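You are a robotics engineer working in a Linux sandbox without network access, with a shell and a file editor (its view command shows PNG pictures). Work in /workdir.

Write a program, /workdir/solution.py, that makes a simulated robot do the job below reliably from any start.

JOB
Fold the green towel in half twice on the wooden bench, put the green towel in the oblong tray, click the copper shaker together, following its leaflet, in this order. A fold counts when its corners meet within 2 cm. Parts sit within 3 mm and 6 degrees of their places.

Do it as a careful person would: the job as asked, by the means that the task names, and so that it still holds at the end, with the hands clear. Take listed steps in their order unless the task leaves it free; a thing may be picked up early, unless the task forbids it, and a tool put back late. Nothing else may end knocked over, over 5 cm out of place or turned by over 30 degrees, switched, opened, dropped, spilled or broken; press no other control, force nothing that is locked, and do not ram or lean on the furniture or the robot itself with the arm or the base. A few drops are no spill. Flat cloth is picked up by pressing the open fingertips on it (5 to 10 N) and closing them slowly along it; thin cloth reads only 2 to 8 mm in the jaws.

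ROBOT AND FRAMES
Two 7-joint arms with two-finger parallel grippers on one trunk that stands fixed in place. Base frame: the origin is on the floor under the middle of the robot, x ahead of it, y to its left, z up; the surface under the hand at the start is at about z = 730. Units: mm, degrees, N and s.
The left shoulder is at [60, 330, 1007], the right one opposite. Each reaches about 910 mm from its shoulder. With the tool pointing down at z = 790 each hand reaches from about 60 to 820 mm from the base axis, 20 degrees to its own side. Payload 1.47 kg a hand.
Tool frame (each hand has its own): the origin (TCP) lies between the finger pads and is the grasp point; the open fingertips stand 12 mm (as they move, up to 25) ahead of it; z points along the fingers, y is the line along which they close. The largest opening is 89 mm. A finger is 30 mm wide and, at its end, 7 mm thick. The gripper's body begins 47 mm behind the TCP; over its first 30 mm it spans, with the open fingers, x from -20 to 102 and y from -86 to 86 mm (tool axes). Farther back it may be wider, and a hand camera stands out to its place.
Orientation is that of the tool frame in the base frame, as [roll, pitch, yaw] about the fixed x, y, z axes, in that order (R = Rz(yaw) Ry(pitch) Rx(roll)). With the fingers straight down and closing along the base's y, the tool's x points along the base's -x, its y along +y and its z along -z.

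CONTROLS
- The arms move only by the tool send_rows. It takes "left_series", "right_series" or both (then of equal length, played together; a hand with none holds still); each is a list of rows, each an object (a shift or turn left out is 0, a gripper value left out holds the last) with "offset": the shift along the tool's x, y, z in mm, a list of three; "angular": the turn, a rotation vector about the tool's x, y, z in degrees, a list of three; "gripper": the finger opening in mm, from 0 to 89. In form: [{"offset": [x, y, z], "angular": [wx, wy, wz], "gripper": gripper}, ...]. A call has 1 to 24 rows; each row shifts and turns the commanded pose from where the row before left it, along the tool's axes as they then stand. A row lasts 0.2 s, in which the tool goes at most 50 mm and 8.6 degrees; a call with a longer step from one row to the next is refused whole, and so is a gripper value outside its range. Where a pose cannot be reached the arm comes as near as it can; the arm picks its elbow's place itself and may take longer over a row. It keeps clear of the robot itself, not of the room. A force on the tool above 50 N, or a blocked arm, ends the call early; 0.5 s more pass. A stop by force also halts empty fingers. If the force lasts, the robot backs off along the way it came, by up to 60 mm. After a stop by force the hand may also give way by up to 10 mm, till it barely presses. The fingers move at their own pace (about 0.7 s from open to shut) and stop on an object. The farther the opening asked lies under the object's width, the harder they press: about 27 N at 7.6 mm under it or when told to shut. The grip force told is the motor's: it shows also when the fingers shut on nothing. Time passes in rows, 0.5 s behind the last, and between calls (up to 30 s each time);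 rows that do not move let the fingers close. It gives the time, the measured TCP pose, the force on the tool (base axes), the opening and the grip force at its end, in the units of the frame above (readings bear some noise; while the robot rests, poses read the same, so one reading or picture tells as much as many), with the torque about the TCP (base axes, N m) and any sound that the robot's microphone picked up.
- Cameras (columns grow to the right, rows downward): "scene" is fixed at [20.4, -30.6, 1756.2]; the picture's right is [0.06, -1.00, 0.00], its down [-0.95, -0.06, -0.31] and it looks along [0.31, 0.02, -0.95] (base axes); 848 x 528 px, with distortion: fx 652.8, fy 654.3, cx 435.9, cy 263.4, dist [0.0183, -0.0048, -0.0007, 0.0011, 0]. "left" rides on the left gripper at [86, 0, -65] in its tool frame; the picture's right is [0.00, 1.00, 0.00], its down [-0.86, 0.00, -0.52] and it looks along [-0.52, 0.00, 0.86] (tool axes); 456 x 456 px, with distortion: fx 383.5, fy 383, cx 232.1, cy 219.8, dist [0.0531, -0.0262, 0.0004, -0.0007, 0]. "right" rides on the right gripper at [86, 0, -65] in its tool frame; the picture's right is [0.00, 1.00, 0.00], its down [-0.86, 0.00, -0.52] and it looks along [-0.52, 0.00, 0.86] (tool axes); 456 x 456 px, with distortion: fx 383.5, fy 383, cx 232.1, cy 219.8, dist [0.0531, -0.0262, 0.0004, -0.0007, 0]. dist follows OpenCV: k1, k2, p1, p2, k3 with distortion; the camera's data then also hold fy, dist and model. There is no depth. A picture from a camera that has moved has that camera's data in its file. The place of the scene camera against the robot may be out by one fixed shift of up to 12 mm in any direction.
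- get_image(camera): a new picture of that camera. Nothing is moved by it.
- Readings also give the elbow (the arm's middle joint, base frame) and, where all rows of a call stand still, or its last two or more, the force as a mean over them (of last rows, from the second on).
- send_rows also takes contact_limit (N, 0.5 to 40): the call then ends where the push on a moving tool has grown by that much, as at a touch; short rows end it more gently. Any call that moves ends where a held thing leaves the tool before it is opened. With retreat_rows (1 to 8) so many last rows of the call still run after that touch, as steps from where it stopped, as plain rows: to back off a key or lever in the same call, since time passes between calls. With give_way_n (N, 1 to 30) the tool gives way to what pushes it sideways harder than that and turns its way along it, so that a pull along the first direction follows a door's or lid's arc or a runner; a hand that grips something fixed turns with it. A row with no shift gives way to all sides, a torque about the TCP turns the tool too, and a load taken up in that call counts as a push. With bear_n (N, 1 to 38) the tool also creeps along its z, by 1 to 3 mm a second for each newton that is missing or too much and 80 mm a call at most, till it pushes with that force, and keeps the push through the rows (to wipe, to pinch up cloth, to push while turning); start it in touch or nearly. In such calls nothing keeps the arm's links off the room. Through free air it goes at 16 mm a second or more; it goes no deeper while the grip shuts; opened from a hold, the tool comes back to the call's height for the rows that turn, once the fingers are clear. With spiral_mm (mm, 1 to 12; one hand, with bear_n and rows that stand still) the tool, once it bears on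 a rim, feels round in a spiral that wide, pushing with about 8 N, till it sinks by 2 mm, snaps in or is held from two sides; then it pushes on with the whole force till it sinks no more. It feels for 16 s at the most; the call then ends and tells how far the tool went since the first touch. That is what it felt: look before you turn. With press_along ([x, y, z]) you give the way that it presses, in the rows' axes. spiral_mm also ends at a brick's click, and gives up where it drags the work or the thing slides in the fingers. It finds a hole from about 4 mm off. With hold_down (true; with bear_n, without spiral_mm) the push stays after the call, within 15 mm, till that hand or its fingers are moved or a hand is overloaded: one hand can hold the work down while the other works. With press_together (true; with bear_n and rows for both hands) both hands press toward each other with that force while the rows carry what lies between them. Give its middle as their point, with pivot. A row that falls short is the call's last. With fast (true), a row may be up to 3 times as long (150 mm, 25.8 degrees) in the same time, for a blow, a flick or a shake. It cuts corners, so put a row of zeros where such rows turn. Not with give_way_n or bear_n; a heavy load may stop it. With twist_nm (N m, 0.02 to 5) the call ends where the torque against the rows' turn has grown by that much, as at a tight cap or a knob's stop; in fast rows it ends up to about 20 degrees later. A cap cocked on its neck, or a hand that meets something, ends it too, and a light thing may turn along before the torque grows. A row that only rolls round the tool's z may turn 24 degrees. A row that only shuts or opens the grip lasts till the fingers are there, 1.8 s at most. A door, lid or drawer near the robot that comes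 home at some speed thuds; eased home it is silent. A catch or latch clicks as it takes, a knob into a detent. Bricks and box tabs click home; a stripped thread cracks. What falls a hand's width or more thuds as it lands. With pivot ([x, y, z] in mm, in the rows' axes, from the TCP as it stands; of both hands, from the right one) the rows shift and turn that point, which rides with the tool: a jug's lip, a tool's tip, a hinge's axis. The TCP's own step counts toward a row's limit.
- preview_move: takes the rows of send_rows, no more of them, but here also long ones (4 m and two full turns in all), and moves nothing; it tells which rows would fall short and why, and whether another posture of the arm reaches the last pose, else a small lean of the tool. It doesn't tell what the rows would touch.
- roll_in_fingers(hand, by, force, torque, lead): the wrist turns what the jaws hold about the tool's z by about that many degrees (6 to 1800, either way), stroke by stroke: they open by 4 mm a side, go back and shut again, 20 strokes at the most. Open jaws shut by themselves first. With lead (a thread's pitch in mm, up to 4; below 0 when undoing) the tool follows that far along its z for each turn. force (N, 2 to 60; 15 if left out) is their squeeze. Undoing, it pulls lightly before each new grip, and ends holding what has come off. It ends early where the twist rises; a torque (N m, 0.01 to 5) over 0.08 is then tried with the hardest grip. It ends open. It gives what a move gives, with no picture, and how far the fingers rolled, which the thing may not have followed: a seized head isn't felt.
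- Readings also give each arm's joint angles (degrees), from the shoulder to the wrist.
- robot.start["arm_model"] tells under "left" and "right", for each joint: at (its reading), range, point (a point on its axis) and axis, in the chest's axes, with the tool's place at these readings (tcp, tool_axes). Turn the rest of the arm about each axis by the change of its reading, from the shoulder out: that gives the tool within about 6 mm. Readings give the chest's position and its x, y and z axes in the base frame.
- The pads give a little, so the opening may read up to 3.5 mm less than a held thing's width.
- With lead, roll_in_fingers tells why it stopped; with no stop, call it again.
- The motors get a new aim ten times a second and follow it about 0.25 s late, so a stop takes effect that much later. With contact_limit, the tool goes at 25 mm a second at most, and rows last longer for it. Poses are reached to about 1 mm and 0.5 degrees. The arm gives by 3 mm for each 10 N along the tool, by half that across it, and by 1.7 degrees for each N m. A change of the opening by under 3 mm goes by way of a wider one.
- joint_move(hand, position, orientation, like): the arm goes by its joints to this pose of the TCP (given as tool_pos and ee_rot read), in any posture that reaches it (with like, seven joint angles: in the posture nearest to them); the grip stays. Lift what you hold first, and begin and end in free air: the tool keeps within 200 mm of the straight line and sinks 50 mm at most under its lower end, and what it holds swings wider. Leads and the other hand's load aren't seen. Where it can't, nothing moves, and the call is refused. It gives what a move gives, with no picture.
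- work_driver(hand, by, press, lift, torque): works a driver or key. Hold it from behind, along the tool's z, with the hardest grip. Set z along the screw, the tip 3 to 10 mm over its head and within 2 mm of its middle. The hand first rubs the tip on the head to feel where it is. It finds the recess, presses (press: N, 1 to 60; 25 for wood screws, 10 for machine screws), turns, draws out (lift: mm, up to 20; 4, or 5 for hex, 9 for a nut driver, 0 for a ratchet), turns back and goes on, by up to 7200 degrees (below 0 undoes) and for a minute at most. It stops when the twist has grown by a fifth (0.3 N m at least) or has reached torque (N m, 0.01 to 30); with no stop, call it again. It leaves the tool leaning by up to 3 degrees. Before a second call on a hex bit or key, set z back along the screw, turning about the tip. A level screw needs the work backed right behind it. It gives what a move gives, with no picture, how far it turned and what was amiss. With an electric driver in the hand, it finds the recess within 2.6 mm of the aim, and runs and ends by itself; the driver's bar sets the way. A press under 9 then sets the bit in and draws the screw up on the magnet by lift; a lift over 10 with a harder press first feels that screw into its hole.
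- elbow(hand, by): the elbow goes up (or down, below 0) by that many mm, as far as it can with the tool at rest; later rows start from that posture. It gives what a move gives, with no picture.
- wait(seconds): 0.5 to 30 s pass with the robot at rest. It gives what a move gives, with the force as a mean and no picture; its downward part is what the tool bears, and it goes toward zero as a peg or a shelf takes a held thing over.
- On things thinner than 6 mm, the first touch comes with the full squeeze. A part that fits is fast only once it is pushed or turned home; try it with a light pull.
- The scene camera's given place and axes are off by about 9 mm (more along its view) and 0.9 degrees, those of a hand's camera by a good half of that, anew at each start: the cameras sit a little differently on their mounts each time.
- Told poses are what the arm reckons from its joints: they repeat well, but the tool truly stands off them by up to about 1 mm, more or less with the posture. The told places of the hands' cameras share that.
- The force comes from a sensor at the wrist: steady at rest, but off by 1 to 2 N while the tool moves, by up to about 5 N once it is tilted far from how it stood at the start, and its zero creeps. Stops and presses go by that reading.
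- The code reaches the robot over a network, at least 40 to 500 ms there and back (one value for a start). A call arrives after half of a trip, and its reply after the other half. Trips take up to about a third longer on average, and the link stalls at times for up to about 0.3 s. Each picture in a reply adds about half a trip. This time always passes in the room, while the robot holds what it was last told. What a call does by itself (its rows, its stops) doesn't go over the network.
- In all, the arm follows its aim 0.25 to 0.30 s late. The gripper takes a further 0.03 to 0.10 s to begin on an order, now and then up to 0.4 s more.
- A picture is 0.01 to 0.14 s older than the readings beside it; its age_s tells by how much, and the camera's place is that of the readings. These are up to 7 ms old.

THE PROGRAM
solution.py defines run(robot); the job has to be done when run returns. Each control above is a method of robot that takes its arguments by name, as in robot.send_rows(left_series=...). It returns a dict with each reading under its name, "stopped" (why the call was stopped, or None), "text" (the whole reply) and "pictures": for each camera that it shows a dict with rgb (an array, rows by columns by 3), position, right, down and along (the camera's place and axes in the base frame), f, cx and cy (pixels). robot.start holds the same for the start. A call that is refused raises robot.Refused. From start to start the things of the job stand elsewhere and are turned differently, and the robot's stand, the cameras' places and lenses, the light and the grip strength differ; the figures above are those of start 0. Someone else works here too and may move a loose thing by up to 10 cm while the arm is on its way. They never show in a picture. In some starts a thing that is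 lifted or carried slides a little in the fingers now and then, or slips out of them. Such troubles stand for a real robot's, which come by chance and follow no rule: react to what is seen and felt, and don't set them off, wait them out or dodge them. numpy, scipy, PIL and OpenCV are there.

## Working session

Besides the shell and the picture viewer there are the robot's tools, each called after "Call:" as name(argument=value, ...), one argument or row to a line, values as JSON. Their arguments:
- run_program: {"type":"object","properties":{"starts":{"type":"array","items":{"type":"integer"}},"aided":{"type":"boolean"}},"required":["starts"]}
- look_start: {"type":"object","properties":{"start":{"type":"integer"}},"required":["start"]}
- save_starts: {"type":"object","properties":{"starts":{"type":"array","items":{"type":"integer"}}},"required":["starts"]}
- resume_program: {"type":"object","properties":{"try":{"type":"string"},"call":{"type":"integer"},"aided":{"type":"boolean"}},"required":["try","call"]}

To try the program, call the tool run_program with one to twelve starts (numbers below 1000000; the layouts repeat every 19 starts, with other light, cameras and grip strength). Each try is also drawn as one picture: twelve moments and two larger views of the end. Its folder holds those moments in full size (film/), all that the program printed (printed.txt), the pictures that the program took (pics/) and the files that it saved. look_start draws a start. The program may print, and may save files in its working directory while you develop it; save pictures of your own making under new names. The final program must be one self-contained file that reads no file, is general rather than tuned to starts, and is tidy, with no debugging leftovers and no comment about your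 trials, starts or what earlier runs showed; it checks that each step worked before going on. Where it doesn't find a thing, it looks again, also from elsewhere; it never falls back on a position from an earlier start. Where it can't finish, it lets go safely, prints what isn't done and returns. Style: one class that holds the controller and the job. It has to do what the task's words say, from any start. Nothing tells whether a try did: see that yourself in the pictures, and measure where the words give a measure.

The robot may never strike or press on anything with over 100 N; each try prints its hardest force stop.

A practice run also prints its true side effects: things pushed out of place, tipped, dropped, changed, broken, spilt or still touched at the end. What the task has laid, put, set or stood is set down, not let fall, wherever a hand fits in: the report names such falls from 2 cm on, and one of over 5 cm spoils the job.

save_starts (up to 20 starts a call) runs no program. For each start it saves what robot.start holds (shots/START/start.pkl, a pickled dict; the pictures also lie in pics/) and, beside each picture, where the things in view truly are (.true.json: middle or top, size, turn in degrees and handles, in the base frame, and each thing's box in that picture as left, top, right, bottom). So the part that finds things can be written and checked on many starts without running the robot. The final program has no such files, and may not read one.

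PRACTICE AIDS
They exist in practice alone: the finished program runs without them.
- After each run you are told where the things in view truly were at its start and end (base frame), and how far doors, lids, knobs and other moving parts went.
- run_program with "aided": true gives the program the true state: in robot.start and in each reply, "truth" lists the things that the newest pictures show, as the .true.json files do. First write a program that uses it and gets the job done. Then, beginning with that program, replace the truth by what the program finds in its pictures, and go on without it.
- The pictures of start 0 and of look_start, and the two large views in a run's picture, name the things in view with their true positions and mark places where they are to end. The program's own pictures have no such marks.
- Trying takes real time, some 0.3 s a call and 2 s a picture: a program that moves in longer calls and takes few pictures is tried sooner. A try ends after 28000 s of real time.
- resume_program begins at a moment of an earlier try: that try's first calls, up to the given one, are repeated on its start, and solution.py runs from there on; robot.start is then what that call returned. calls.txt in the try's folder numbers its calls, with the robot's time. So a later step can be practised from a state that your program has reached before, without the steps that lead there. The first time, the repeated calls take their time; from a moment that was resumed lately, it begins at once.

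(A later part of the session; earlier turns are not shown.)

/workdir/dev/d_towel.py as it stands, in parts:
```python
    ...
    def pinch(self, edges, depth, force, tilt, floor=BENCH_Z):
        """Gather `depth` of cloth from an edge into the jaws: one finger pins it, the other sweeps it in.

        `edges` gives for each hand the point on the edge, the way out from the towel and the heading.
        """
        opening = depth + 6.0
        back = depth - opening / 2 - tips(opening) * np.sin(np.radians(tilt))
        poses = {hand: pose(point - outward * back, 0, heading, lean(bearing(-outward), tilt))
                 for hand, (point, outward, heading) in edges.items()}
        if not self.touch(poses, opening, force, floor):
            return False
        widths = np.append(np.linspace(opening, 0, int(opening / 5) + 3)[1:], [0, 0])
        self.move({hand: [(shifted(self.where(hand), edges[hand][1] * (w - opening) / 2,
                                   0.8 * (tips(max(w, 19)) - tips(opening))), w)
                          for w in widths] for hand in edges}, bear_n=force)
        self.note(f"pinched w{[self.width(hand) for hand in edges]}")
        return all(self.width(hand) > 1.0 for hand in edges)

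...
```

Call:
run_program(
  starts=[1,3,6,12,13,15,17,18],
  aided=true,
)

```text
start 1: the program ran to its end; ended at 477 s after 241 calls; force stops 0; side effects: none; picture: runs/028_start1/film.png
truly, at the start (base frame, mm): green towel middle [537.0, 39.0, 731.0], its own corners [[690.0, 255.0, 731.0], [390.0, 253.0, 731.0], [390.0, -170.0, 731.0], [690.0, -166.0, 732.0]], 100% lying open; wooden bench top [649.0, -251.0, 730.0], turned 90.0 degrees; tray top [541.0, 354.0, 734.0], turned -89.0 degrees; shaker boot middle [499.0, -354.0, 739.0], turned -81.0 degrees; shaker tin middle [654.0, -279.0, 774.0], turned 81.0 degrees; strainer middle [495.0, -266.0, 737.0], turned -4.0 degrees; shaker dome middle [405.0, -267.0, 751.0], turned -80.0 degrees; shaker cap middle [381.0, -362.0, 739.0], turned -176.0 degrees; blue box inner wall middle [528.0, -451.0, 731.0], turned to 0.0 degrees (shut 90.0, open 0.0); blue box wall top middle [528.0, -478.0, 731.0], turned to -0.0 degrees (shut 90.0, open 0.0); blue box front wall middle [528.0, -505.0, 731.0], turned to -0.0 degrees (shut 90.0, open 0.0); blue box right front ear middle [413.0, -504.0, 731.0], turned to -0.0 degrees (shut 90.0, open 0.0); brandy middle [712.0, -429.0, 739.0], turned -90.0 degrees; blue box left front ear middle [644.0, -504.0, 731.0], turned to -0.0 degrees (shut 90.0, open 0.0); oblong tray middle [541.0, 354.0, 740.0], turned -89.0 degrees; curacao middle [712.0, -534.0, 739.0], turned -90.0 degrees
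truly, at the end (base frame, mm): green towel middle [535.0, 350.0, 740.0], its own corners [[421.0, 311.0, 735.0], [435.0, 294.0, 735.0], [432.0, 293.0, 740.0], [426.0, 294.0, 737.0]], 25% lying open; wooden bench top [649.0, -251.0, 730.0], turned 90.0 degrees; tray top [541.0, 354.0, 734.0], turned -89.0 degrees; shaker boot middle [499.0, -357.0, 739.0], turned -80.0 degrees; shaker tin middle [507.0, -299.0, 757.0], turned 135.0 degrees; strainer middle [488.0, -237.0, 737.0], turned -18.0 degrees; shaker dome middle [405.0, -267.0, 751.0], turned -80.0 degrees; shaker cap middle [381.0, -362.0, 739.0], turned -176.0 degrees; blue box right front ear middle [413.0, -504.0, 731.0], turned to -0.0 degrees (shut 90.0, open 0.0); blue box right side middle [413.0, -616.0, 731.0], turned to 0.0 degrees (shut 90.0, open 0.0); ring handle middle [505.0, 580.0, 760.0], turned 90.0 degrees; blue box inner wall middle [528.0, -451.0, 731.0], turned to 0.0 degrees (shut 90.0, open 0.0); oblong tray middle [541.0, 354.0, 740.0], turned -89.0 degrees; cover ring middle [505.0, 655.0, 736.0], turned 90.0 degrees; green shot cup middle [590.0, 580.0, 758.0], turned 90.0 degrees
truly, parts that move: blue box inner wall turns from 90 (shut) to 0 (open) degrees: 0 at the start, 0 to 0 on the way, 0 at the end; blue box wall top turns from 90 (shut) to 0 (open) degrees: -0 at the start, -0 to -0 on the way, -0 at the end; blue box front wall turns from 90 (shut) to 0 (open) degrees: -0 at the start, -0 to -0 on the way, -0 at the end; blue box right front ear turns from 90 (shut) to 0 (open) degrees: -0 at the start, -0 to -0 on the way, -0 at the end; blue box left front ear turns from 90 (shut) to 0 (open) degrees: -0 at the start, -0 to -0 on the way, -0 at the end; blue box right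 side turns from 90 (shut) to 0 (open) degrees: 0 at the start, 0 to 0 on the way, 0 at the end; blue box left side turns from 90 (shut) to 0 (open) degrees: 0 at the start, 0 to 0 on the way, 0 at the end; blue box right back ear turns from 90 (shut) to 0 (open) degrees: 0 at the start, 0 to 0 on the way, 0 at the end

start 3: the program ran to its end; ended at 540 s after 299 calls; force stops 0; side effects: none; picture: runs/028_start3/film.png
truly, at the start (base frame, mm): green towel middle [616.0, -54.0, 731.0], its own corners [[773.0, 161.0, 731.0], [473.0, 163.0, 731.0], [466.0, -259.0, 731.0], [765.0, -261.0, 732.0]], 100% lying open; wooden bench top [699.0, -351.0, 730.0], turned 90.0 degrees; tray top [644.0, 276.0, 734.0], turned -91.0 degrees; shaker boot middle [609.0, -368.0, 739.0], turned -37.0 degrees; shaker tin middle [680.0, -458.0, 774.0], turned 104.0 degrees; strainer middle [471.0, -418.0, 737.0], turned 136.0 degrees; shaker dome middle [703.0, -371.0, 751.0], turned 80.0 degrees; shaker cap middle [550.0, -462.0, 739.0], turned 114.0 degrees; blue box right front ear middle [463.0, -604.0, 731.0], turned to -0.0 degrees (shut 90.0, open 0.0); blue box inner wall middle [578.0, -551.0, 731.0], turned to 0.0 degrees (shut 90.0, open 0.0); blue box wall top middle [578.0, -578.0, 731.0], turned to -0.0 degrees (shut 90.0, open 0.0)
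truly, at the end (base frame, mm): green towel middle [646.0, 279.0, 740.0], its own corners [[544.0, 211.0, 737.0], [551.0, 199.0, 735.0], [549.0, 213.0, 743.0], [550.0, 206.0, 738.0]], 27% lying open; wooden bench top [699.0, -351.0, 730.0], turned 90.0 degrees; tray top [643.0, 276.0, 734.0], turned -91.0 degrees; shaker boot middle [605.0, -367.0, 739.0], turned -35.0 degrees; shaker tin middle [682.0, -459.0, 774.0], turned 104.0 degrees; strainer middle [471.0, -418.0, 737.0], turned 136.0 degrees; shaker dome middle [703.0, -371.0, 751.0], turned 80.0 degrees; shaker cap middle [550.0, -462.0, 739.0], turned 114.0 degrees; blue box right front ear middle [463.0, -604.0, 731.0], turned to -0.0 degrees (shut 90.0, open 0.0); ring handle middle [555.0, 480.0, 760.0], turned 90.0 degrees; cover ring middle [555.0, 555.0, 736.0], turned 90.0 degrees; blue box inner wall middle [578.0, -551.0, 731.0], turned to 0.0 degrees (shut 90.0, open 0.0); blue box right side middle [463.0, -716.0, 731.0], turned to 0.0 degrees (shut 90.0, open 0.0); blue box wall top middle [578.0, -578.0, 731.0], turned to -0.0 degrees (shut 90.0, open 0.0); blue box front wall middle [578.0, -605.0, 731.0], turned to -0.0 degrees (shut 90.0, open 0.0)
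truly, parts that move: blue box right front ear turns from 90 (shut) to 0 (open) degrees: -0 at the start, -0 to -0 on the way, -0 at the end; blue box inner wall turns from 90 (shut) to 0 (open) degrees: 0 at the start, 0 to 0 on the way, 0 at the end; blue box wall top turns from 90 (shut) to 0 (open) degrees: -0 at the start, -0 to -0 on the way, -0 at the end; blue box front wall turns from 90 (shut) to 0 (open) degrees: -0 at the start, -0 to -0 on the way, -0 at the end; blue box right side turns from 90 (shut) to 0 (open) degrees: 0 at the start, 0 to 0 on the way, 0 at the end; blue box left front ear turns from 90 (shut) to 0 (open) degrees: -0 at the start, -0 to -0 on the way, -0 at the end; blue box left side turns from 90 (shut) to 0 (open) degrees: 0 at the start, 0 to 0 on the way, 0 at the end

start 6: the program ran to its end; ended at 555 s after 267 calls; force stops 0; side effects: none; picture: runs/028_start6/film.png
truly, at the start (base frame, mm): green towel middle [421.0, 38.0, 731.0], its own corners [[579.0, 252.0, 731.0], [279.0, 256.0, 731.0], [270.0, -167.0, 731.0], [569.0, -170.0, 732.0]], 100% lying open; wooden bench top [499.0, -251.0, 730.0], turned 90.0 degrees; tray top [390.0, 373.0, 734.0], turned -92.0 degrees; shaker boot middle [387.0, -353.0, 739.0], turned 180.0 degrees; shaker tin middle [287.0, -370.0, 774.0], turned 55.0 degrees; strainer middle [227.0, -257.0, 737.0], turned 58.0 degrees; shaker dome middle [480.0, -324.0, 751.0], turned -130.0 degrees; shaker cap middle [328.0, -254.0, 739.0], turned 73.0 degrees; blue box inner wall middle [378.0, -451.0, 731.0], turned to 0.0 degrees (shut 90.0, open 0.0); blue box wall top middle [378.0, -478.0, 731.0], turned to -0.0 degrees (shut 90.0, open 0.0); blue box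 front wall middle [378.0, -505.0, 731.0], turned to -0.0 degrees (shut 90.0, open 0.0); blue box right front ear middle [263.0, -504.0, 731.0], turned to -0.0 degrees (shut 90.0, open 0.0); blue box left front ear middle [494.0, -504.0, 731.0], turned to -0.0 degrees (shut 90.0, open 0.0); brandy middle [562.0, -430.0, 739.0], turned -90.0 degrees; blue box middle [378.0, -616.0, 731.0], turned -180.0 degrees; curacao middle [562.0, -535.0, 739.0], turned -90.0 degrees
truly, at the end (base frame, mm): green towel middle [393.0, 371.0, 741.0], its own corners [[288.0, 314.0, 737.0], [294.0, 301.0, 735.0], [293.0, 311.0, 741.0], [287.0, 309.0, 738.0]], 25% lying open; wooden bench top [499.0, -251.0, 730.0], turned 90.0 degrees; tray top [390.0, 373.0, 734.0], turned -92.0 degrees; shaker boot middle [390.0, -353.0, 739.0], turned -178.0 degrees; shaker tin middle [391.0, -354.0, 778.0], turned 54.0 degrees; shaker dome middle [391.0, -354.0, 833.0], turned -129.0 degrees; shaker cap middle [391.0, -354.0, 853.0], turned 83.0 degrees; ring handle middle [355.0, 580.0, 760.0], turned 90.0 degrees; blue box right front ear middle [263.0, -504.0, 731.0], turned to -0.0 degrees (shut 90.0, open 0.0); blue box wall top middle [378.0, -478.0, 731.0], turned to -0.0 degrees (shut 90.0, open 0.0); blue box inner wall middle [378.0, -451.0, 731.0], turned to 0.0 degrees (shut 90.0, open 0.0); blue box front wall middle [378.0, -505.0, 731.0], turned to -0.0 degrees (shut 90.0, open 0.0); oblong tray middle [390.0, 373.0, 740.0], turned -92.0 degrees; green shot cup middle [440.0, 580.0, 758.0], turned 90.0 degrees; blue box right side middle [263.0, -616.0, 731.0], turned to 0.0 degrees (shut 90.0, open 0.0); blue box middle [378.0, -616.0, 731.0], turned -180.0 degrees
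truly, parts that move: blue box inner wall turns from 90 (shut) to 0 (open) degrees: 0 at the start, 0 to 0 on the way, 0 at the end; blue box wall top turns from 90 (shut) to 0 (open) degrees: -0 at the start, -0 to -0 on the way, -0 at the end; blue box front wall turns from 90 (shut) to 0 (open) degrees: -0 at the start, -0 to -0 on the way, -0 at the end; blue box right front ear turns from 90 (shut) to 0 (open) degrees: -0 at the start, -0 to -0 on the way, -0 at the end; blue box left front ear turns from 90 (shut) to 0 (open) degrees: -0 at the start, -0 to -0 on the way, -0 at the end; blue box right side turns from 90 (shut) to 0 (open) degrees: 0 at the start, 0 to 0 on the way, 0 at the end; blue box left side turns from 90 (shut) to 0 (open) degrees: 0 at the start, 0 to 0 on the way, 0 at the end

start 12: the program ran to its end; ended at 262 s after 112 calls; force stops 0; side effects: none; picture: runs/028_start12/film.png
truly, at the start (base frame, mm): green towel middle [628.0, -33.0, 731.0], its own corners [[782.0, 183.0, 731.0], [483.0, 182.0, 731.0], [481.0, -240.0, 731.0], [780.0, -237.0, 737.0]], 100% lying open; wooden bench top [699.0, -301.0, 730.0], turned 90.0 degrees; shaker boot middle [593.0, -330.0, 739.0], turned -48.0 degrees; shaker tin middle [471.0, -272.0, 774.0], turned -22.0 degrees; strainer middle [492.0, -374.0, 737.0], turned 16.0 degrees; shaker dome middle [708.0, -354.0, 751.0], turned 151.0 degrees; shaker cap middle [629.0, -421.0, 739.0], turned -102.0 degrees; blue box right front ear middle [463.0, -554.0, 731.0], turned to -0.0 degrees (shut 90.0, open 0.0); blue box inner wall middle [578.0, -501.0, 731.0], turned to 0.0 degrees (shut 90.0, open 0.0); blue box wall top middle [578.0, -528.0, 731.0],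 turned to -0.0 degrees (shut 90.0, open 0.0); blue box front wall middle [578.0, -555.0, 731.0], turned to -0.0 degrees (shut 90.0, open 0.0); oblong tray middle [627.0, 312.0, 740.0], turned -92.0 degrees
truly, at the end (base frame, mm): green towel middle [548.0, -25.0, 732.0], its own corners [[472.0, 184.0, 737.0], [469.0, 182.0, 731.0], [484.0, -234.0, 731.0], [483.0, -223.0, 737.0]], 53% lying open; wooden bench top [699.0, -301.0, 730.0], turned 90.0 degrees; tray top [627.0, 312.0, 734.0], turned -92.0 degrees; shaker boot middle [593.0, -330.0, 739.0], turned -48.0 degrees; shaker tin middle [471.0, -272.0, 774.0], turned -22.0 degrees; strainer middle [492.0, -374.0, 737.0], turned 16.0 degrees; shaker dome middle [708.0, -354.0, 751.0], turned 151.0 degrees; shaker cap middle [629.0, -421.0, 739.0], turned -102.0 degrees; blue box right front ear middle [463.0, -554.0, 731.0], turned to -0.0 degrees (shut 90.0, open 0.0); ring handle middle [555.0, 530.0, 760.0], turned 90.0 degrees; blue box right side middle [463.0, -666.0, 731.0], turned to 0.0 degrees (shut 90.0, open 0.0); blue box inner wall middle [578.0, -501.0, 731.0], turned to 0.0 degrees (shut 90.0, open 0.0); blue box wall top middle [578.0, -528.0, 731.0], turned to -0.0 degrees (shut 90.0, open 0.0); cover ring middle [555.0, 605.0, 736.0], turned 90.0 degrees; blue box front wall middle [578.0, -555.0, 731.0], turned to -0.0 degrees (shut 90.0, open 0.0)
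truly, parts that move: blue box right front ear turns from 90 (shut) to 0 (open) degrees: -0 at the start, -0 to -0 on the way, -0 at the end; blue box inner wall turns from 90 (shut) to 0 (open) degrees: 0 at the start, 0 to 0 on the way, 0 at the end; blue box wall top turns from 90 (shut) to 0 (open) degrees: -0 at the start, -0 to -0 on the way, -0 at the end; blue box front wall turns from 90 (shut) to 0 (open) degrees: -0 at the start, -0 to -0 on the way, -0 at the end; blue box right side turns from 90 (shut) to 0 (open) degrees: 0 at the start, 0 to 0 on the way, 0 at the end; blue box left front ear turns from 90 (shut) to 0 (open) degrees: -0 at the start, -0 to -0 on the way, -0 at the end

start 13: the program ran to its end; ended at 397 s after 218 calls; force stops 0; side effects: none; picture: runs/028_start13/film.png
truly, at the start (base frame, mm): green towel middle [610.0, -12.0, 731.0], its own corners [[770.0, 201.0, 731.0], [470.0, 207.0, 731.0], [457.0, -215.0, 731.0], [757.0, -221.0, 732.0]], 100% lying open; wooden bench top [699.0, -301.0, 730.0], turned 90.0 degrees; tray top [557.0, 325.0, 734.0], turned -92.0 degrees; shaker boot middle [616.0, -306.0, 739.0], turned -133.0 degrees; shaker tin middle [642.0, -427.0, 774.0], turned -113.0 degrees; strainer middle [518.0, -366.0, 737.0], turned -82.0 degrees; shaker dome middle [738.0, -314.0, 751.0], turned 172.0 degrees; shaker cap middle [448.0, -403.0, 739.0], turned 95.0 degrees; blue box inner wall middle [578.0, -501.0, 731.0], turned to 0.0 degrees (shut 90.0, open 0.0); blue box right front ear middle [463.0, -554.0, 731.0], turned to -0.0 degrees (shut 90.0, open 0.0); blue box wall top middle [578.0, -528.0, 731.0], turned to -0.0 degrees (shut 90.0, open 0.0); blue box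 front wall middle [578.0, -555.0, 731.0], turned to -0.0 degrees (shut 90.0, open 0.0); blue box right side middle [463.0, -666.0, 731.0], turned to 0.0 degrees (shut 90.0, open 0.0)
truly, at the end (base frame, mm): green towel middle [561.0, 325.0, 740.0], its own corners [[454.0, 263.0, 737.0], [461.0, 248.0, 735.0], [463.0, 259.0, 741.0], [462.0, 261.0, 738.0]], 26% lying open; wooden bench top [699.0, -301.0, 730.0], turned 90.0 degrees; tray top [557.0, 325.0, 734.0], turned -92.0 degrees; shaker boot middle [616.0, -306.0, 739.0], turned -134.0 degrees; shaker tin middle [641.0, -407.0, 757.0], turned -159.0 degrees; strainer middle [518.0, -366.0, 737.0], turned -82.0 degrees; shaker dome middle [738.0, -314.0, 751.0], turned 172.0 degrees; shaker cap middle [448.0, -403.0, 739.0], turned 95.0 degrees; blue box right front ear middle [463.0, -554.0, 731.0], turned to -0.0 degrees (shut 90.0, open 0.0); ring handle middle [555.0, 530.0, 760.0], turned 90.0 degrees; blue box right side middle [463.0, -666.0, 731.0], turned to 0.0 degrees (shut 90.0, open 0.0); blue box inner wall middle [578.0, -501.0, 731.0], turned to 0.0 degrees (shut 90.0, open 0.0); cover ring middle [555.0, 605.0, 736.0], turned 90.0 degrees; blue box wall top middle [578.0, -528.0, 731.0], turned to -0.0 degrees (shut 90.0, open 0.0); blue box front wall middle [578.0, -555.0, 731.0], turned to -0.0 degrees (shut 90.0, open 0.0); oblong tray middle [557.0, 325.0, 740.0], turned -92.0 degrees
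truly, parts that move: blue box inner wall turns from 90 (shut) to 0 (open) degrees: 0 at the start, 0 to 0 on the way, 0 at the end; blue box right front ear turns from 90 (shut) to 0 (open) degrees: -0 at the start, -0 to -0 on the way, -0 at the end; blue box wall top turns from 90 (shut) to 0 (open) degrees: -0 at the start, -0 to -0 on the way, -0 at the end; blue box front wall turns from 90 (shut) to 0 (open) degrees: -0 at the start, -0 to -0 on the way, -0 at the end; blue box right side turns from 90 (shut) to 0 (open) degrees: 0 at the start, 0 to 0 on the way, 0 at the end; blue box left front ear turns from 90 (shut) to 0 (open) degrees: -0 at the start, -0 to -0 on the way, -0 at the end; blue box left side turns from 90 (shut) to 0 (open) degrees: 0 at the start, 0 to 0 on the way, 0 at the end; blue box back wall turns from 90 (shut) to 0 (open) degrees: -0 at the start, -0 to -0 on the way, -0 at the end

start 15: the program ran to its end; ended at 605 s after 289 calls; force stops 0; side effects: none; picture: runs/028_start15/film.png
truly, at the start (base frame, mm): green towel middle [585.0, 38.0, 731.0], its own corners [[743.0, 253.0, 731.0], [443.0, 256.0, 731.0], [434.0, -167.0, 731.0], [734.0, -170.0, 732.0]], 100% lying open; wooden bench top [649.0, -251.0, 730.0], turned 90.0 degrees; tray top [575.0, 367.0, 734.0], turned -90.0 degrees; shaker boot middle [668.0, -314.0, 739.0], turned 39.0 degrees; shaker tin middle [548.0, -342.0, 774.0], turned -168.0 degrees; strainer middle [408.0, -224.0, 737.0], turned 83.0 degrees; shaker dome middle [670.0, -219.0, 751.0], turned 97.0 degrees; shaker cap middle [475.0, -356.0, 739.0], turned -156.0 degrees; blue box inner wall middle [528.0, -451.0, 731.0], turned to 0.0 degrees (shut 90.0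, open 0.0); blue box wall top middle [528.0, -478.0, 731.0], turned to -0.0 degrees (shut 90.0, open 0.0); blue box right front ear middle [413.0, -504.0, 731.0], turned to -0.0 degrees (shut 90.0, open 0.0); blue box front wall middle [528.0, -505.0, 731.0], turned to -0.0 degrees (shut 90.0, open 0.0); blue box left front ear middle [644.0, -504.0, 731.0], turned to -0.0 degrees (shut 90.0, open 0.0); brandy middle [712.0, -429.0, 739.0], turned -90.0 degrees; oblong tray middle [575.0, 367.0, 740.0], turned -90.0 degrees; blue box right side middle [413.0, -616.0, 731.0], turned to 0.0 degrees (shut 90.0, open 0.0)
truly, at the end (base frame, mm): green towel middle [579.0, 370.0, 740.0], its own corners [[470.0, 315.0, 736.0], [481.0, 296.0, 735.0], [484.0, 302.0, 740.0], [480.0, 301.0, 736.0]], 26% lying open; wooden bench top [649.0, -251.0, 730.0], turned 90.0 degrees; tray top [576.0, 369.0, 734.0], turned -91.0 degrees; shaker boot middle [667.0, -313.0, 739.0], turned 38.0 degrees; shaker tin middle [691.0, -263.0, 765.0], turned 108.0 degrees; strainer middle [408.0, -224.0, 737.0], turned 83.0 degrees; shaker dome middle [670.0, -219.0, 751.0], turned 97.0 degrees; shaker cap middle [475.0, -356.0, 739.0], turned -156.0 degrees; blue box right front ear middle [413.0, -504.0, 731.0], turned to -0.0 degrees (shut 90.0, open 0.0); blue box right side middle [413.0, -616.0, 731.0], turned to 0.0 degrees (shut 90.0, open 0.0); ring handle middle [505.0, 580.0, 760.0], turned 90.0 degrees; blue box wall top middle [528.0, -478.0, 731.0], turned to -0.0 degrees (shut 90.0, open 0.0); blue box inner wall middle [528.0, -451.0, 731.0], turned to 0.0 degrees (shut 90.0, open 0.0); blue box front wall middle [528.0, -505.0, 731.0], turned to -0.0 degrees (shut 90.0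, open 0.0); cover ring middle [505.0, 655.0, 736.0], turned 90.0 degrees; blue box middle [528.0, -616.0, 731.0], turned -180.0 degrees
truly, parts that move: blue box inner wall turns from 90 (shut) to 0 (open) degrees: 0 at the start, 0 to 0 on the way, 0 at the end; blue box wall top turns from 90 (shut) to 0 (open) degrees: -0 at the start, -0 to -0 on the way, -0 at the end; blue box right front ear turns from 90 (shut) to 0 (open) degrees: -0 at the start, -0 to -0 on the way, -0 at the end; blue box front wall turns from 90 (shut) to 0 (open) degrees: -0 at the start, -0 to -0 on the way, -0 at the end; blue box left front ear turns from 90 (shut) to 0 (open) degrees: -0 at the start, -0 to -0 on the way, -0 at the end; blue box right side turns from 90 (shut) to 0 (open) degrees: 0 at the start, 0 to 0 on the way, 0 at the end; blue box right back ear turns from 90 (shut) to 0 (open) degrees: 0 at the start, 0 to 0 on the way, 0 at the end; blue box left side turns from 90 (shut) to 0 (open) degrees: 0 at the start, 0 to 0 on the way, 0 at the end

start 17: the program ran to its end; ended at 233 s after 115 calls; force stops 0; side effects: none; picture: runs/028_start17/film.png
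truly, at the start (base frame, mm): green towel middle [568.0, -44.0, 731.0], its own corners [[721.0, 174.0, 731.0], [421.0, 170.0, 731.0], [422.0, -253.0, 731.0], [722.0, -248.0, 732.0]], 100% lying open; wooden bench top [699.0, -301.0, 730.0], turned 90.0 degrees; tray top [625.0, 328.0, 734.0], turned -89.0 degrees; shaker boot middle [447.0, -424.0, 739.0], turned -21.0 degrees; shaker tin middle [736.0, -310.0, 774.0], turned 73.0 degrees; strainer middle [454.0, -289.0, 737.0], turned -71.0 degrees; shaker dome middle [568.0, -296.0, 751.0], turned -158.0 degrees; shaker cap middle [533.0, -380.0, 739.0], turned 162.0 degrees; blue box right front ear middle [462.0, -554.0, 731.0], turned to -0.0 degrees (shut 90.0, open 0.0); blue box inner wall middle [578.0, -501.0, 731.0], turned to 0.0 degrees (shut 90.0, open 0.0); blue box wall top middle [578.0, -528.0, 731.0], turned to -0.0 degrees (shut 90.0, open 0.0); blue box front wall middle [578.0, -556.0, 731.0], turned to -0.0 degrees (shut 90.0, open 0.0); oblong tray middle [625.0, 328.0, 740.0], turned -89.0 degrees; blue box right side middle [462.0, -666.0, 731.0], turned to 0.0 degrees (shut 90.0, open 0.0); blue box left front ear middle [694.0, -554.0, 731.0], turned to -0.0 degrees (shut 90.0, open 0.0); blue box middle [578.0, -666.0, 731.0], turned 180.0 degrees
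truly, at the end (base frame, mm): green towel middle [466.0, 51.0, 735.0], its own corners [[391.0, 149.0, 732.0], [388.0, 144.0, 730.0], [385.0, 136.0, 738.0], [379.0, 143.0, 730.0]], 28% lying open; wooden bench top [699.0, -301.0, 730.0], turned 90.0 degrees; tray top [625.0, 328.0, 734.0], turned -89.0 degrees; shaker boot middle [447.0, -424.0, 739.0], turned -21.0 degrees; shaker tin middle [736.0, -310.0, 774.0], turned 73.0 degrees; strainer middle [449.0, -297.0, 737.0], turned -72.0 degrees; shaker dome middle [568.0, -296.0, 751.0], turned -158.0 degrees; shaker cap middle [533.0, -380.0, 739.0], turned 162.0 degrees; blue box right front ear middle [462.0, -554.0, 731.0], turned to -0.0 degrees (shut 90.0, open 0.0); ring handle middle [555.0, 530.0, 760.0], turned 90.0 degrees; blue box right side middle [462.0, -666.0, 731.0], turned to 0.0 degrees (shut 90.0, open 0.0); blue box inner wall middle [578.0, -501.0, 731.0], turned to 0.0 degrees (shut 90.0, open 0.0); blue box wall top middle [578.0, -528.0, 731.0], turned to -0.0 degrees (shut 90.0, open 0.0); cover ring middle [555.0, 605.0, 736.0], turned 90.0 degrees; blue box front wall middle [578.0, -556.0, 731.0], turned to -0.0 degrees (shut 90.0, open 0.0)
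truly, parts that move: blue box right front ear turns from 90 (shut) to 0 (open) degrees: -0 at the start, -0 to -0 on the way, -0 at the end; blue box inner wall turns from 90 (shut) to 0 (open) degrees: 0 at the start, 0 to 0 on the way, 0 at the end; blue box wall top turns from 90 (shut) to 0 (open) degrees: -0 at the start, -0 to -0 on the way, -0 at the end; blue box front wall turns from 90 (shut) to 0 (open) degrees: -0 at the start, -0 to -0 on the way, -0 at the end; blue box right side turns from 90 (shut) to 0 (open) degrees: 0 at the start, 0 to 0 on the way, 0 at the end; blue box left front ear turns from 90 (shut) to 0 (open) degrees: -0 at the start, -0 to -0 on the way, -0 at the end

start 18: the program ran to its end; ended at 950 s after 406 calls; force stops 0; side effects: none; picture: runs/028_start18/film.png
truly, at the start (base frame, mm): green towel middle [543.0, 72.0, 731.0], its own corners [[708.0, 281.0, 731.0], [409.0, 295.0, 731.0], [385.0, -127.0, 731.0], [684.0, -141.0, 732.0]], 100% lying open; wooden bench top [649.0, -201.0, 730.0], turned 90.0 degrees; tray top [513.0, 420.0, 734.0], turned -86.0 degrees; shaker boot middle [648.0, -273.0, 739.0], turned 91.0 degrees; shaker tin middle [570.0, -189.0, 774.0], turned 19.0 degrees; strainer middle [557.0, -331.0, 737.0], turned 17.0 degrees; shaker dome middle [436.0, -205.0, 751.0], turned 147.0 degrees; shaker cap middle [453.0, -335.0, 739.0], turned -124.0 degrees; blue box inner wall middle [528.0, -401.0, 731.0], turned to 0.0 degrees (shut 90.0, open 0.0); blue box wall top middle [528.0, -428.0, 731.0], turned to -0.0 degrees (shut 90.0, open 0.0); blue box right front ear middle [413.0, -454.0, 731.0], turned to -0.0 degrees (shut 90.0, open 0.0); blue box front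 wall middle [528.0, -455.0, 731.0], turned to -0.0 degrees (shut 90.0, open 0.0); blue box left front ear middle [644.0, -454.0, 731.0], turned to -0.0 degrees (shut 90.0, open 0.0); brandy middle [712.0, -379.0, 739.0], turned -90.0 degrees; blue box right side middle [413.0, -566.0, 731.0], turned to 0.0 degrees (shut 90.0, open 0.0); blue box middle [528.0, -566.0, 731.0], turned -180.0 degrees
truly, at the end (base frame, mm): green towel middle [515.0, 418.0, 741.0], its own corners [[408.0, 354.0, 736.0], [421.0, 336.0, 735.0], [424.0, 351.0, 757.0], [431.0, 381.0, 738.0]], 26% lying open; wooden bench top [649.0, -201.0, 730.0], turned 90.0 degrees; tray top [513.0, 420.0, 734.0], turned -86.0 degrees; shaker boot middle [652.0, -274.0, 739.0], turned 90.0 degrees; shaker tin middle [653.0, -274.0, 778.0], turned 17.0 degrees; strainer middle [653.0, -273.0, 817.0], turned 14.0 degrees; shaker dome middle [653.0, -274.0, 833.0], turned 145.0 degrees; shaker cap middle [490.0, -314.0, 739.0], turned -26.0 degrees; blue box right front ear middle [413.0, -454.0, 731.0], turned to -0.0 degrees (shut 90.0, open 0.0); blue box right side middle [413.0, -566.0, 731.0], turned to 0.0 degrees (shut 90.0, open 0.0); oblong tray middle [513.0, 420.0, 740.0], turned -86.0 degrees; blue box front wall middle [528.0, -455.0, 731.0], turned to -0.0 degrees (shut 90.0, open 0.0); blue box wall top middle [528.0, -428.0, 731.0], turned to -0.0 degrees (shut 90.0, open 0.0); ring handle middle [505.0, 630.0, 760.0], turned 90.0 degrees; blue box right back ear middle [413.0, -676.0, 731.0], turned to 0.0 degrees (shut 90.0, open 0.0); blue box inner wall middle [528.0, -401.0, 731.0], turned to 0.0 degrees (shut 90.0, open 0.0)
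truly, parts that move: blue box inner wall turns from 90 (shut) to 0 (open) degrees: 0 at the start, 0 to 0 on the way, 0 at the end; blue box wall top turns from 90 (shut) to 0 (open) degrees: -0 at the start, -0 to -0 on the way, -0 at the end; blue box right front ear turns from 90 (shut) to 0 (open) degrees: -0 at the start, -0 to -0 on the way, -0 at the end; blue box front wall turns from 90 (shut) to 0 (open) degrees: -0 at the start, -0 to -0 on the way, -0 at the end; blue box left front ear turns from 90 (shut) to 0 (open) degrees: -0 at the start, -0 to -0 on the way, -0 at the end; blue box right side turns from 90 (shut) to 0 (open) degrees: 0 at the start, 0 to 0 on the way, 0 at the end; blue box right back ear turns from 90 (shut) to 0 (open) degrees: 0 at the start, 0 to 0 on the way, 0 at the end; blue box back wall turns from 90 (shut) to 0 (open) degrees: -0 at the start, -0 to -0 on the way, -0 at the end
```

```bash
cd /workdir/dev; cat > sm.sh <<'E'
#!/bin/bash
# sm.sh RUN regex [starts]: matching log lines, compact
cd /workdir; R=$1; X=$2; shift 2; L="$@"; [ -z "$L" ] && L=$(ls -d runs/${R}_* | sed 's/.*start//')
for k in $L; do echo "== $k"; grep -E "$X" runs/${R}_start$k/log.txt | sed -E 's/, /,/g; s/^ +(towel|dbg|parts) / /; s/ open [0-9.]+//; s/FL-NL |NR-NL |FR-NR |NL //g; s/ top / z/; s/ span / s/; s/ J\[.*//; s/ +/ /g' | cut -c1-${W:-130}; done
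E
chmod +x sm.sh; ./sm.sh 028 'towel (FOLD2|TRAY)|dbg (pull|room|rest)|FAIL|ALL OK'; for k in 1 3 6 13 15 18; do grep -oE "towel (pinched|lifted|drag) w[^N]*" ../runs/028_start$k/log.txt | sed 's/towel //; s/inched w//; s/ifted w//; s/rag w//' | tr -d '\n'; echo; done
```

```text
== 1
 pull -52.14 11.06 22
 room [ 0. -25.] 43.0 16.78
 rest -36.05 6.1
 FOLD2 [374,226,731] [-3,3,2] [-19,-10,6] [-1,6,-5] z751 s22 21
 TRAY [435,294,735] [-9,15,0] [-1,-5,6] [-5,0,-5] z765 s22 22
 TRAY [435,294,735] [-14,17,0] [-3,-1,5] [-6,1,-3] z774 s22 22
FAIL the boot and the tin are not both seen upright
== 12
 pull 32.93 46.39 62
 room [50. 0.] 38.0 -80.47
FAIL the two layers of the towel's end do not come into the jaws
== 13
 pull 13.19 -2.0 43
 room [ 0. -5.] 47.0 45.38
 rest -35.71 10.8
 FOLD2 [438,202,731] [6,5,1] [2,-4,6] [4,2,-3] z765 s11 10
 TRAY [461,248,735] [-7,15,2] [2,11,6] [-1,2,-3] z774 s17 17
FAIL the boot and the tin are not both seen upright
== 15
 pull -10.83 39.0 69
 room [ 0. -10.] 45.86 37.93
 rest -61.76 6.1
 FOLD2 [393,256,731] [2,6,2] [-11,-5,6] [-2,2,-6] z751 s18 17
 TRAY [481,296,735] [-11,19,1] [3,6,5] [-4,-1,-4] z775 s22 22
FAIL the tin does not go into its place
== 17
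 pull -22.27 -39.0 3
 room [ 0. 25.] 43.0 -23.27
 rest -27.69 10.6
 rest -25.13 4.9
 rest -38.14 3.4
 FOLD2 [388,144,730] [3,5,2] [-3,-8,8] [-6,7,-8] z754 s16 14
FAIL the corners of the second fold do not meet
== 18
 pull -45.7 -19.26 24
 room [ 0. -10.] 46.0 38.87
 rest -60.98 10.8
 FOLD2 [382,277,731] [2,5,2] [-9,-9,10] [35,-9,-7] z752 s37 36
 TRAY [421,336,735] [-13,18,1] [3,15,22] [7,30,-19] z776 s46 46
FAIL the cap does not go into its place
== 3
 pull 28.14 27.0 50
 room [ 0. -5.] 47.0 46.6
 rest -40.76 6.8
 FOLD2 [429,169,731] [2,4,1] [-3,-3,5] [-6,-1,-3] z760 s14 14
 TRAY [551,199,735] [-7,12,2] [-2,14,8] [1,-7,-5] z772 s16 14
FAIL the tin does not go into its place
== 6
 pull -161.93 43.0 55
 room [0. 0.] 48.0 48.0
 rest -40.82 6.6
 FOLD2 [234,249,731] [-3,0,1] [-9,-4,7] [0,5,-3] z758 s12 10
 TRAY [294,301,735] [-6,13,2] [-1,10,6] [-6,-2,-3] z778 s14 14
ALL OK
p[2.9, 2.9] p[8.0] p[7.2] l4.8 d4.8 d4.8 d4.8 p[7.7] l4.0 d4.0 d4.0 d4.0 
p[3.3, 3.5] p[7.3] p[5.5] l4.4 d4.4 d4.4 d4.4 
p[2.7, 3.9] p[8.2] p[11.3] l11.3 d11.3 d11.3 d11.3 
p[3.2, 3.2] p[10.8] p[7.5] l4.0 d4.0 d4.0 d4.0 
p[3.1, 2.7] p[8.0] p[7.1] l4.4 d4.4 d4.4 d4.4 
p[3.6, 3.6] p[0.0] p[10.8] p[9.1] l7.2 d7.2 d7.2 d7.2 
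```

```bash
cd /workdir/dev
for k in 3 1 13; do echo == $k; n=$(grep -n "parts gripped" ../runs/028_start$k/log.txt | head -1 | cut -d: -f1); sed -n "$((n-1)),$((n+17))p" ../runs/028_start$k/log.txt | grep -v PIC | sed -E 's/, /,/g; s/ J\[.*//; s/<[a-z_]+//; s/ t=[0-9.]+//' | cut -c1-200; done
```

```text
== 3
#128 [pick]  r [678.8,-458.8,811.5] [-68,0,0] F[0.3,-0.6,0.4] w57.6 g28.0
  parts gripped tin [679,-459,730,818] t0
#129 [insert]  r [608.4,-367.4,882.2] [-68,0,1] F[0.2,-0.7,-0.6] w57.6 g27.7
#130 [lower]  r [608.8,-367.5,845.5] [-68,0,0] F[-0.1,-0.8,-0.8] w57.6 g28.0
#131 [settle]  r [609.0,-367.1,840.9] [-68,0,0] F[-0.2,-0.6,-0.9] w57.6 g28.0
   dbg boot [ 610.  -370.1] 0.51
  parts above tin [609,-367,759,847] t0 | boot [609,-368,730,748] t0
#133 [lower]  r [608.6,-366.6,815.7] [-68,0,0] F[-0.1,-0.7,0.4] w57.6 g27.6
    !! stopped in row 16 (right hand): the force on the tool changed by as much as was asked; the commanded pose now lies on the row's line,as far along as the tool got
#135 [put_back]  r [678.5,-460.0,890.5] [-68,0,0] F[-0.2,-0.7,-1.3] w57.6 g27.9
#136 [lower]  r [678.1,-458.9,825.7] [-68,0,0] F[0.0,-0.8,-0.8] w57.2 g27.9
#137 [lower]  r [679.2,-458.2,811.6] [-68,0,0] F[0.5,-0.7,0.2] w57.2 g27.6
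    !! stopped in row 10 (right hand): the force on the tool changed by as much as was asked; the commanded pose now lies on the row's line,as far along as the tool got
#138 [grip]  r [679.2,-458.2,811.6] [-68,0,0] F[-0.1,-0.5,0.2] w74.8 g0.1
#139 [rise]  r [678.4,-458.4,914.7] [-68,0,0] F[-0.8,-0.1,-0.3] w74.8 g0.1
#140 [rise]  r [678.8,-458.6,948.9] [-68,0,0] F[-0.1,-0.8,0.3] w74.8 g0.1
#141 [grip]  r [678.8,-458.4,949.8] [-68,0,0] F[-0.2,-0.4,0.1] w88.9 g0.1
== 1
#149 [pick]  r [653.6,-277.8,811.7] [-139,0,0] F[0.2,0.2,0.4] w57.6 g27.6
  parts gripped tin [653,-278,730,818] t0
#150 [insert]  r [499.4,-354.5,881.5] [-138,0,0] F[-0.1,0.1,-1.2] w57.6 g27.8
#151 [lower]  r [498.1,-353.7,845.0] [-139,0,0] F[0.2,0.1,-1.0] w57.6 g27.9
#152 [settle]  r [499.2,-353.9,841.8] [-138,0,0] F[0.3,-0.1,-1.0] w57.6 g27.9
   dbg boot [ 496.7 -356.4] 0.51
  parts above tin [499,-354,760,848] t0 | boot [499,-354,730,748] t0
#154 [lower]  r [499.2,-353.8,815.3] [-139,0,0] F[0.2,0.5,0.0] w57.6 g27.9
    !! stopped in row 17 (right hand): the force on the tool changed by as much as was asked; the commanded pose now lies on the row's line,as far along as the tool got
#156 [put_back]  r [652.6,-277.3,890.4] [-139,0,1] F[0.1,-0.3,-1.2] w57.6 g27.6
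#157 [lower]  r [654.3,-277.8,827.2] [-139,0,0] F[0.0,0.1,-0.9] w57.6 g28.1
#158 [lower]  r [654.3,-278.8,811.9] [-139,0,0] F[0.4,0.3,0.0] w57.6 g27.7
    !! stopped in row 10 (right hand): the force on the tool changed by as much as was asked; the commanded pose now lies on the row's line,as far along as the tool got
#159 [grip]  r [654.3,-278.8,811.9] [-139,0,0] F[0.0,0.1,0.2] w76.0 g0.1
#160 [rise]  r [653.6,-278.9,914.4] [-139,0,0] F[-0.2,0.3,-0.4] w76.0 g0.1
#161 [rise]  r [653.9,-279.2,950.2] [-139,0,0] F[0.0,0.2,-0.4] w76.0 g0.1
#162 [grip]  r [653.6,-278.9,950.2] [-139,0,0] F[0.1,-0.1,-0.1] w88.8 g0.2
== 13
#129 [pick]  r [642.3,-427.4,812.1] [-3,0,0] F[-0.5,0.2,0.2] w57.2 g24.8
  parts gripped tin [642,-428,730,818] t0
#130 [insert]  r [617.3,-306.1,881.5] [-3,0,0] F[-0.6,-0.2,-1.3] w56.8 g25.0
#131 [lower]  r [615.5,-304.7,844.9] [-4,0,0] F[-0.4,-0.1,-1.5] w56.8 g24.9
#132 [settle]  r [616.2,-306.1,841.2] [-3,0,0] F[-0.6,-0.1,-0.8] w56.8 g25.2
   dbg boot [ 620.2 -305.6] 0.5
  parts above tin [616,-306,759,847] t0 | boot [616,-306,730,748] t0
#134 [lower]  r [616.3,-306.3,816.4] [-4,0,0] F[-1.1,0.4,-0.2] w56.8 g24.4
    !! stopped in row 15 (right hand): the force on the tool changed by as much as was asked; the commanded pose now lies on the row's line,as far along as the tool got
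#136 [put_back]  r [641.8,-427.1,891.3] [-3,0,0] F[-0.9,0.1,-1.2] w56.8 g24.2
#137 [lower]  r [641.7,-426.7,826.5] [-4,0,0] F[-0.8,0.3,-1.3] w56.0 g25.8
#138 [lower]  r [642.7,-427.1,812.7] [-4,0,0] F[-0.6,-0.3,0.0] w56.0 g25.1
    !! stopped in row 10 (right hand): the force on the tool changed by as much as was asked; the commanded pose now lies on the row's line,as far along as the tool got
#139 [grip]  r [642.7,-427.1,812.7] [-4,0,0] F[-0.4,-0.1,-0.3] w74.0 g0.0
#140 [rise]  r [641.7,-427.1,914.7] [-3,0,0] F[-0.5,-0.3,-0.8] w73.5 g0.0
#141 [rise]  r [641.9,-427.8,949.2] [-3,0,0] F[-0.6,-0.4,-0.9] w73.5 g0.0
#142 [grip]  r [642.1,-427.6,950.0] [-4,0,0] F[-0.5,-0.2,-0.3] w88.8 g0.1
```

```bash
cd /workdir/dev; W=110 ./sm.sh 028 'parts (gripped|above)|left the tool|leaves|heard|slid' 1 13 15 | grep -v " slid \[" ; for k in 1 13 15; do echo == $k; n=$(grep -n "parts gripped" ../runs/028_start$k/log.txt | tail -1 | cut -d: -f1); sed -n "$((n+1)),$((n+12))p" ../runs/028_start$k/log.txt | grep -vE "PIC|dbg|rise|view" | sed -E 's/, /,/g; s/ J\[.*//; s/<[a-z_]+//; s/ t=[0-9.]+//' | cut -c1-150; done
```

```text
== 1
 !! stopped in row 2 (left hand): the held thing left the tool; the commanded pose is now the measured one
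#50 [slide<shift_towel] joint_move t=107.3 r [451.2,-95.4,910.0] [92,0,0] F[-0.1,0.3,0.0] w79.5 g0.0
#51 [slide<shift_towel] joint_move t=110.0 l [440.0,186.5,910.6] [-88,0,0] F[-0.1,0.1,0.2] w88.8 g0.0
#52 [touch<slide] t=112.8 l [439.6,184.4,762.2] [-88,0,0] F[-0.1,0.1,0.2] w69.6 g0.1
#53 [touch<slide] B t=115.3 l [440.8,184.3,750.8] [-88,0,0] F[-1.5,0.4,6.4] w70.4 g1.9
#54 [slide<shift_towel] B t=116.7 l [440.3,161.4,750.7] [-89,0,0] F[0.1,1.2,4.5] w70.1 g1.0
#55 [rise<slide] t=118.4 l [439.9,161.3,947.4] [-89,0,0] F[-0.1,-0.1,-0.3] w69.6 g0.0
 !! stopped in row 2 (left hand): the held thing left the tool; the commanded pose is now the measured one
#88 [slide<lay_in_tray] joint_move t=187.0 l [438.6,127.2,909.5] [-72,0,0] F[-0.5,-0.3,0.2] w88.3 g0.0
#89 [touch<slide] t=188.9 l [440.2,129.3,763.3] [-72,0,0] F[-0.2,-0.1,0.3] w69.6 g0.0
#90 [touch<slide] B t=191.5 l [440.6,128.8,752.5] [-72,0,0] F[-1.4,0.6,5.9] w70.1 g1.4
#91 [slide<lay_in_tray] B t=194.8 l [545.5,63.5,752.5] [-72,0,0] F[-1.3,0.8,4.8] w70.1 g1.3
#92 [slide<lay_in_tray] B t=198.0 l [546.6,62.9,752.4] [15,0,0] F[-0.1,0.1,5.9] w70.1 g1.3
#93 [rise<slide] t=199.7 l [545.0,63.3,945.9] [15,0,0] F[-0.2,-0.3,-0.1] w69.6 g0.1
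 gripped tin [653,-278,730,818] t0
 above tin [499,-354,760,848] t0 | boot [499,-354,730,748] t0
 gripped tin [654,-280,730,818] t0
 above tin [499,-354,760,848] t0 | boot [499,-354,730,748] t0
 gripped tin [655,-280,730,818] t0
 !! stopped in row 14 (right hand): the held thing left the tool; the commanded pose is now the measured one
== 13
#28 [slide<shift_towel] joint_move t=51.8 r [529.7,-145.5,910.1] [88,0,0] F[0.1,0.1,0.5] w88.8 g0.0
#29 [slide<shift_towel] joint_move t=53.6 l [539.1,132.0,909.6] [-92,0,0] F[0.1,0.3,-0.1] w88.8 g0.0
#30 [touch<slide] t=55.4 l [539.8,132.7,763.4] [-92,0,0] F[0.2,-0.2,0.3] w70.0 g0.1
#31 [touch<slide] B t=57.8 l [540.5,132.4,750.2] [-92,0,0] F[-1.2,0.7,5.5] w70.5 g1.4
#32 [slide<shift_towel] B t=58.8 l [527.4,132.3,750.3] [-92,0,0] F[1.3,-0.4,4.3] w70.5 g1.1
#33 [rise<slide] t=60.4 l [525.9,133.2,946.3] [-92,0,0] F[-0.1,0.2,-0.3] w70.0 g0.1
#85 [slide<lay_in_tray] joint_move t=164.3 l [508.8,97.8,909.6] [-75,0,0] F[0.1,0.1,0.1] w88.8 g0.0
#86 [touch<slide] t=166.1 l [508.1,98.1,763.7] [-75,0,0] F[0.0,-0.2,0.1] w70.0 g0.1
#87 [touch<slide] B t=168.5 l [508.5,97.8,752.6] [-75,0,0] F[-0.9,0.9,5.0] w70.5 g1.0
#88 [slide<lay_in_tray] B t=170.7 l [544.2,36.7,752.7] [-75,0,0] F[-0.6,1.6,5.1] w70.5 g1.8
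#89 [slide<lay_in_tray] B t=173.8 l [542.5,36.0,752.5] [16,0,0] F[-0.1,0.0,4.7] w70.5 g0.9
#90 [rise<slide] t=175.6 l [541.6,36.6,947.1] [16,0,0] F[-0.3,0.0,0.2] w70.0 g0.0
 gripped tin [642,-428,730,818] t0
 above tin [616,-306,759,847] t0 | boot [616,-306,730,748] t0
 gripped tin [643,-427,730,818] t0
 above tin [615,-306,760,848] t0 | boot [616,-306,730,748] t0
 gripped tin [644,-428,730,818] t0
 !! stopped in row 1 (right hand): the held thing left the tool; the commanded pose is now the measured one
== 15
#28 [slide<shift_towel] joint_move t=64.7 r [504.3,-94.6,910.1] [89,0,0] F[0.0,0.2,0.0] w88.8 g0.0
#29 [slide<shift_towel] joint_move t=67.4 l [510.4,184.9,909.7] [-91,0,0] F[0.5,0.1,-0.4] w88.8 g0.1
#30 [touch<slide] t=70.3 l [512.2,182.7,763.0] [-91,0,0] F[0.2,0.2,-0.2] w69.9 g0.0
#31 [touch<slide] B t=72.9 l [513.3,182.6,749.6] [-91,0,0] F[-0.8,1.0,5.1] w70.3 g1.0
#32 [slide<shift_towel] B t=74.8 l [472.7,184.2,749.4] [-91,0,0] F[1.8,0.5,4.5] w70.8 g1.3
#33 [rise<slide] t=76.7 l [471.6,184.2,946.5] [-91,0,0] F[0.5,0.2,-0.7] w69.9 g0.0
 !! stopped in row 2 (left hand): the held thing left the tool; the commanded pose is now the measured one
#58 [slide<shift_towel] joint_move t=137.0 r [466.7,-91.6,909.5] [91,0,0] F[0.0,0.2,0.3] w79.6 g0.0
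#59 [slide<shift_towel] joint_move t=138.9 l [461.3,194.6,910.0] [-90,0,0] F[0.0,0.0,-0.5] w88.8 g0.1
#60 [touch<slide] t=141.8 l [461.0,194.6,763.0] [-89,0,0] F[0.1,0.5,-0.4] w69.9 g0.1
#61 [touch<slide] B t=145.0 l [462.1,194.2,750.2] [-89,0,0] F[-1.1,0.9,5.8] w70.8 g1.2
#62 [slide<shift_towel] B t=146.3 l [461.2,185.8,750.5] [-89,0,0] F[0.6,1.0,3.5] w70.3 g1.3
#63 [rise<slide] t=148.2 l [460.8,185.7,947.0] [-89,0,0] F[0.2,0.0,-0.9] w69.9 g0.1
 !! stopped in row 2 (left hand): the held thing left the tool; the commanded pose is now the measured one
 !! stopped in row 2 (left hand): the held thing left the tool; the commanded pose is now the measured one
#96 [slide<lay_in_tray] joint_move t=222.9 l [459.6,156.9,910.5] [-69,0,0] F[0.3,-0.1,-0.7] w88.4 g0.0
#97 [touch<slide] t=224.9 l [458.5,157.3,762.1] [-69,0,1] F[0.7,-0.1,-0.8] w70.3 g0.2
#98 [touch<slide] B t=228.1 l [460.6,156.6,751.9] [-69,0,0] F[0.3,-0.6,4.9] w70.3 g1.6
#99 [slide<lay_in_tray] B t=231.8 l [575.9,79.5,752.0] [-69,0,0] F[-0.7,0.8,4.8] w70.3 g1.4
#100 [slide<lay_in_tray] B t=235.1 l [577.9,79.3,752.1] [20,0,0] F[0.6,0.0,5.3] w70.3 g1.9
#101 [rise<slide] t=237.8 l [576.9,76.7,944.6] [20,0,0] F[0.3,0.1,-0.8] w69.5 g0.0
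 gripped tin [547,-341,730,818] t0
 above tin [668,-313,761,849] t0 | boot [668,-314,730,748] t0
 gripped tin [576,-382,730,818] t0
 above tin [668,-313,760,848] t0 | boot [667,-314,730,748] t0
 gripped tin [576,-382,730,818] t0
 above tin [667,-313,759,848] t0 | boot [668,-313,730,748] t0
 gripped tin [575,-381,730,818] t0
 above tin [667,-313,760,848] t0 | boot [667,-313,730,748] t0
 gripped tin [577,-380,730,818] t0
 !! stopped in row 1 (right hand): the held thing left the tool; the commanded pose is now the measured one
== 1
#213 [insert]  r [498.7,-353.8,881.0] [-89,0,0] F[0.3,0.2,0.2] w46.1 g0.1
    !! stopped in row 14 (right hand): the held thing left the tool; the commanded pose is now the measured one
== 13
#190 [insert]  r [615.0,-306.8,880.5] [26,0,0] F[-0.7,-0.5,-0.2] w46.0 g0.1
    !! stopped in row 1 (right hand): the held thing left the tool; the commanded pose is now the measured one
== 15
#286 [insert]  r [668.9,-311.9,881.9] [138,0,0] F[-0.8,0.5,0.7] w46.0 g0.1
    !! stopped in row 1 (right hand): the held thing left the tool; the commanded pose is now the measured one
FAIL the tin does not go into its place
#289 [park] joint_move r [299.6,-470.3,1050.1] [0,0,0] F[-0.3,0.3,0.4] w46.0 g0.0
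```

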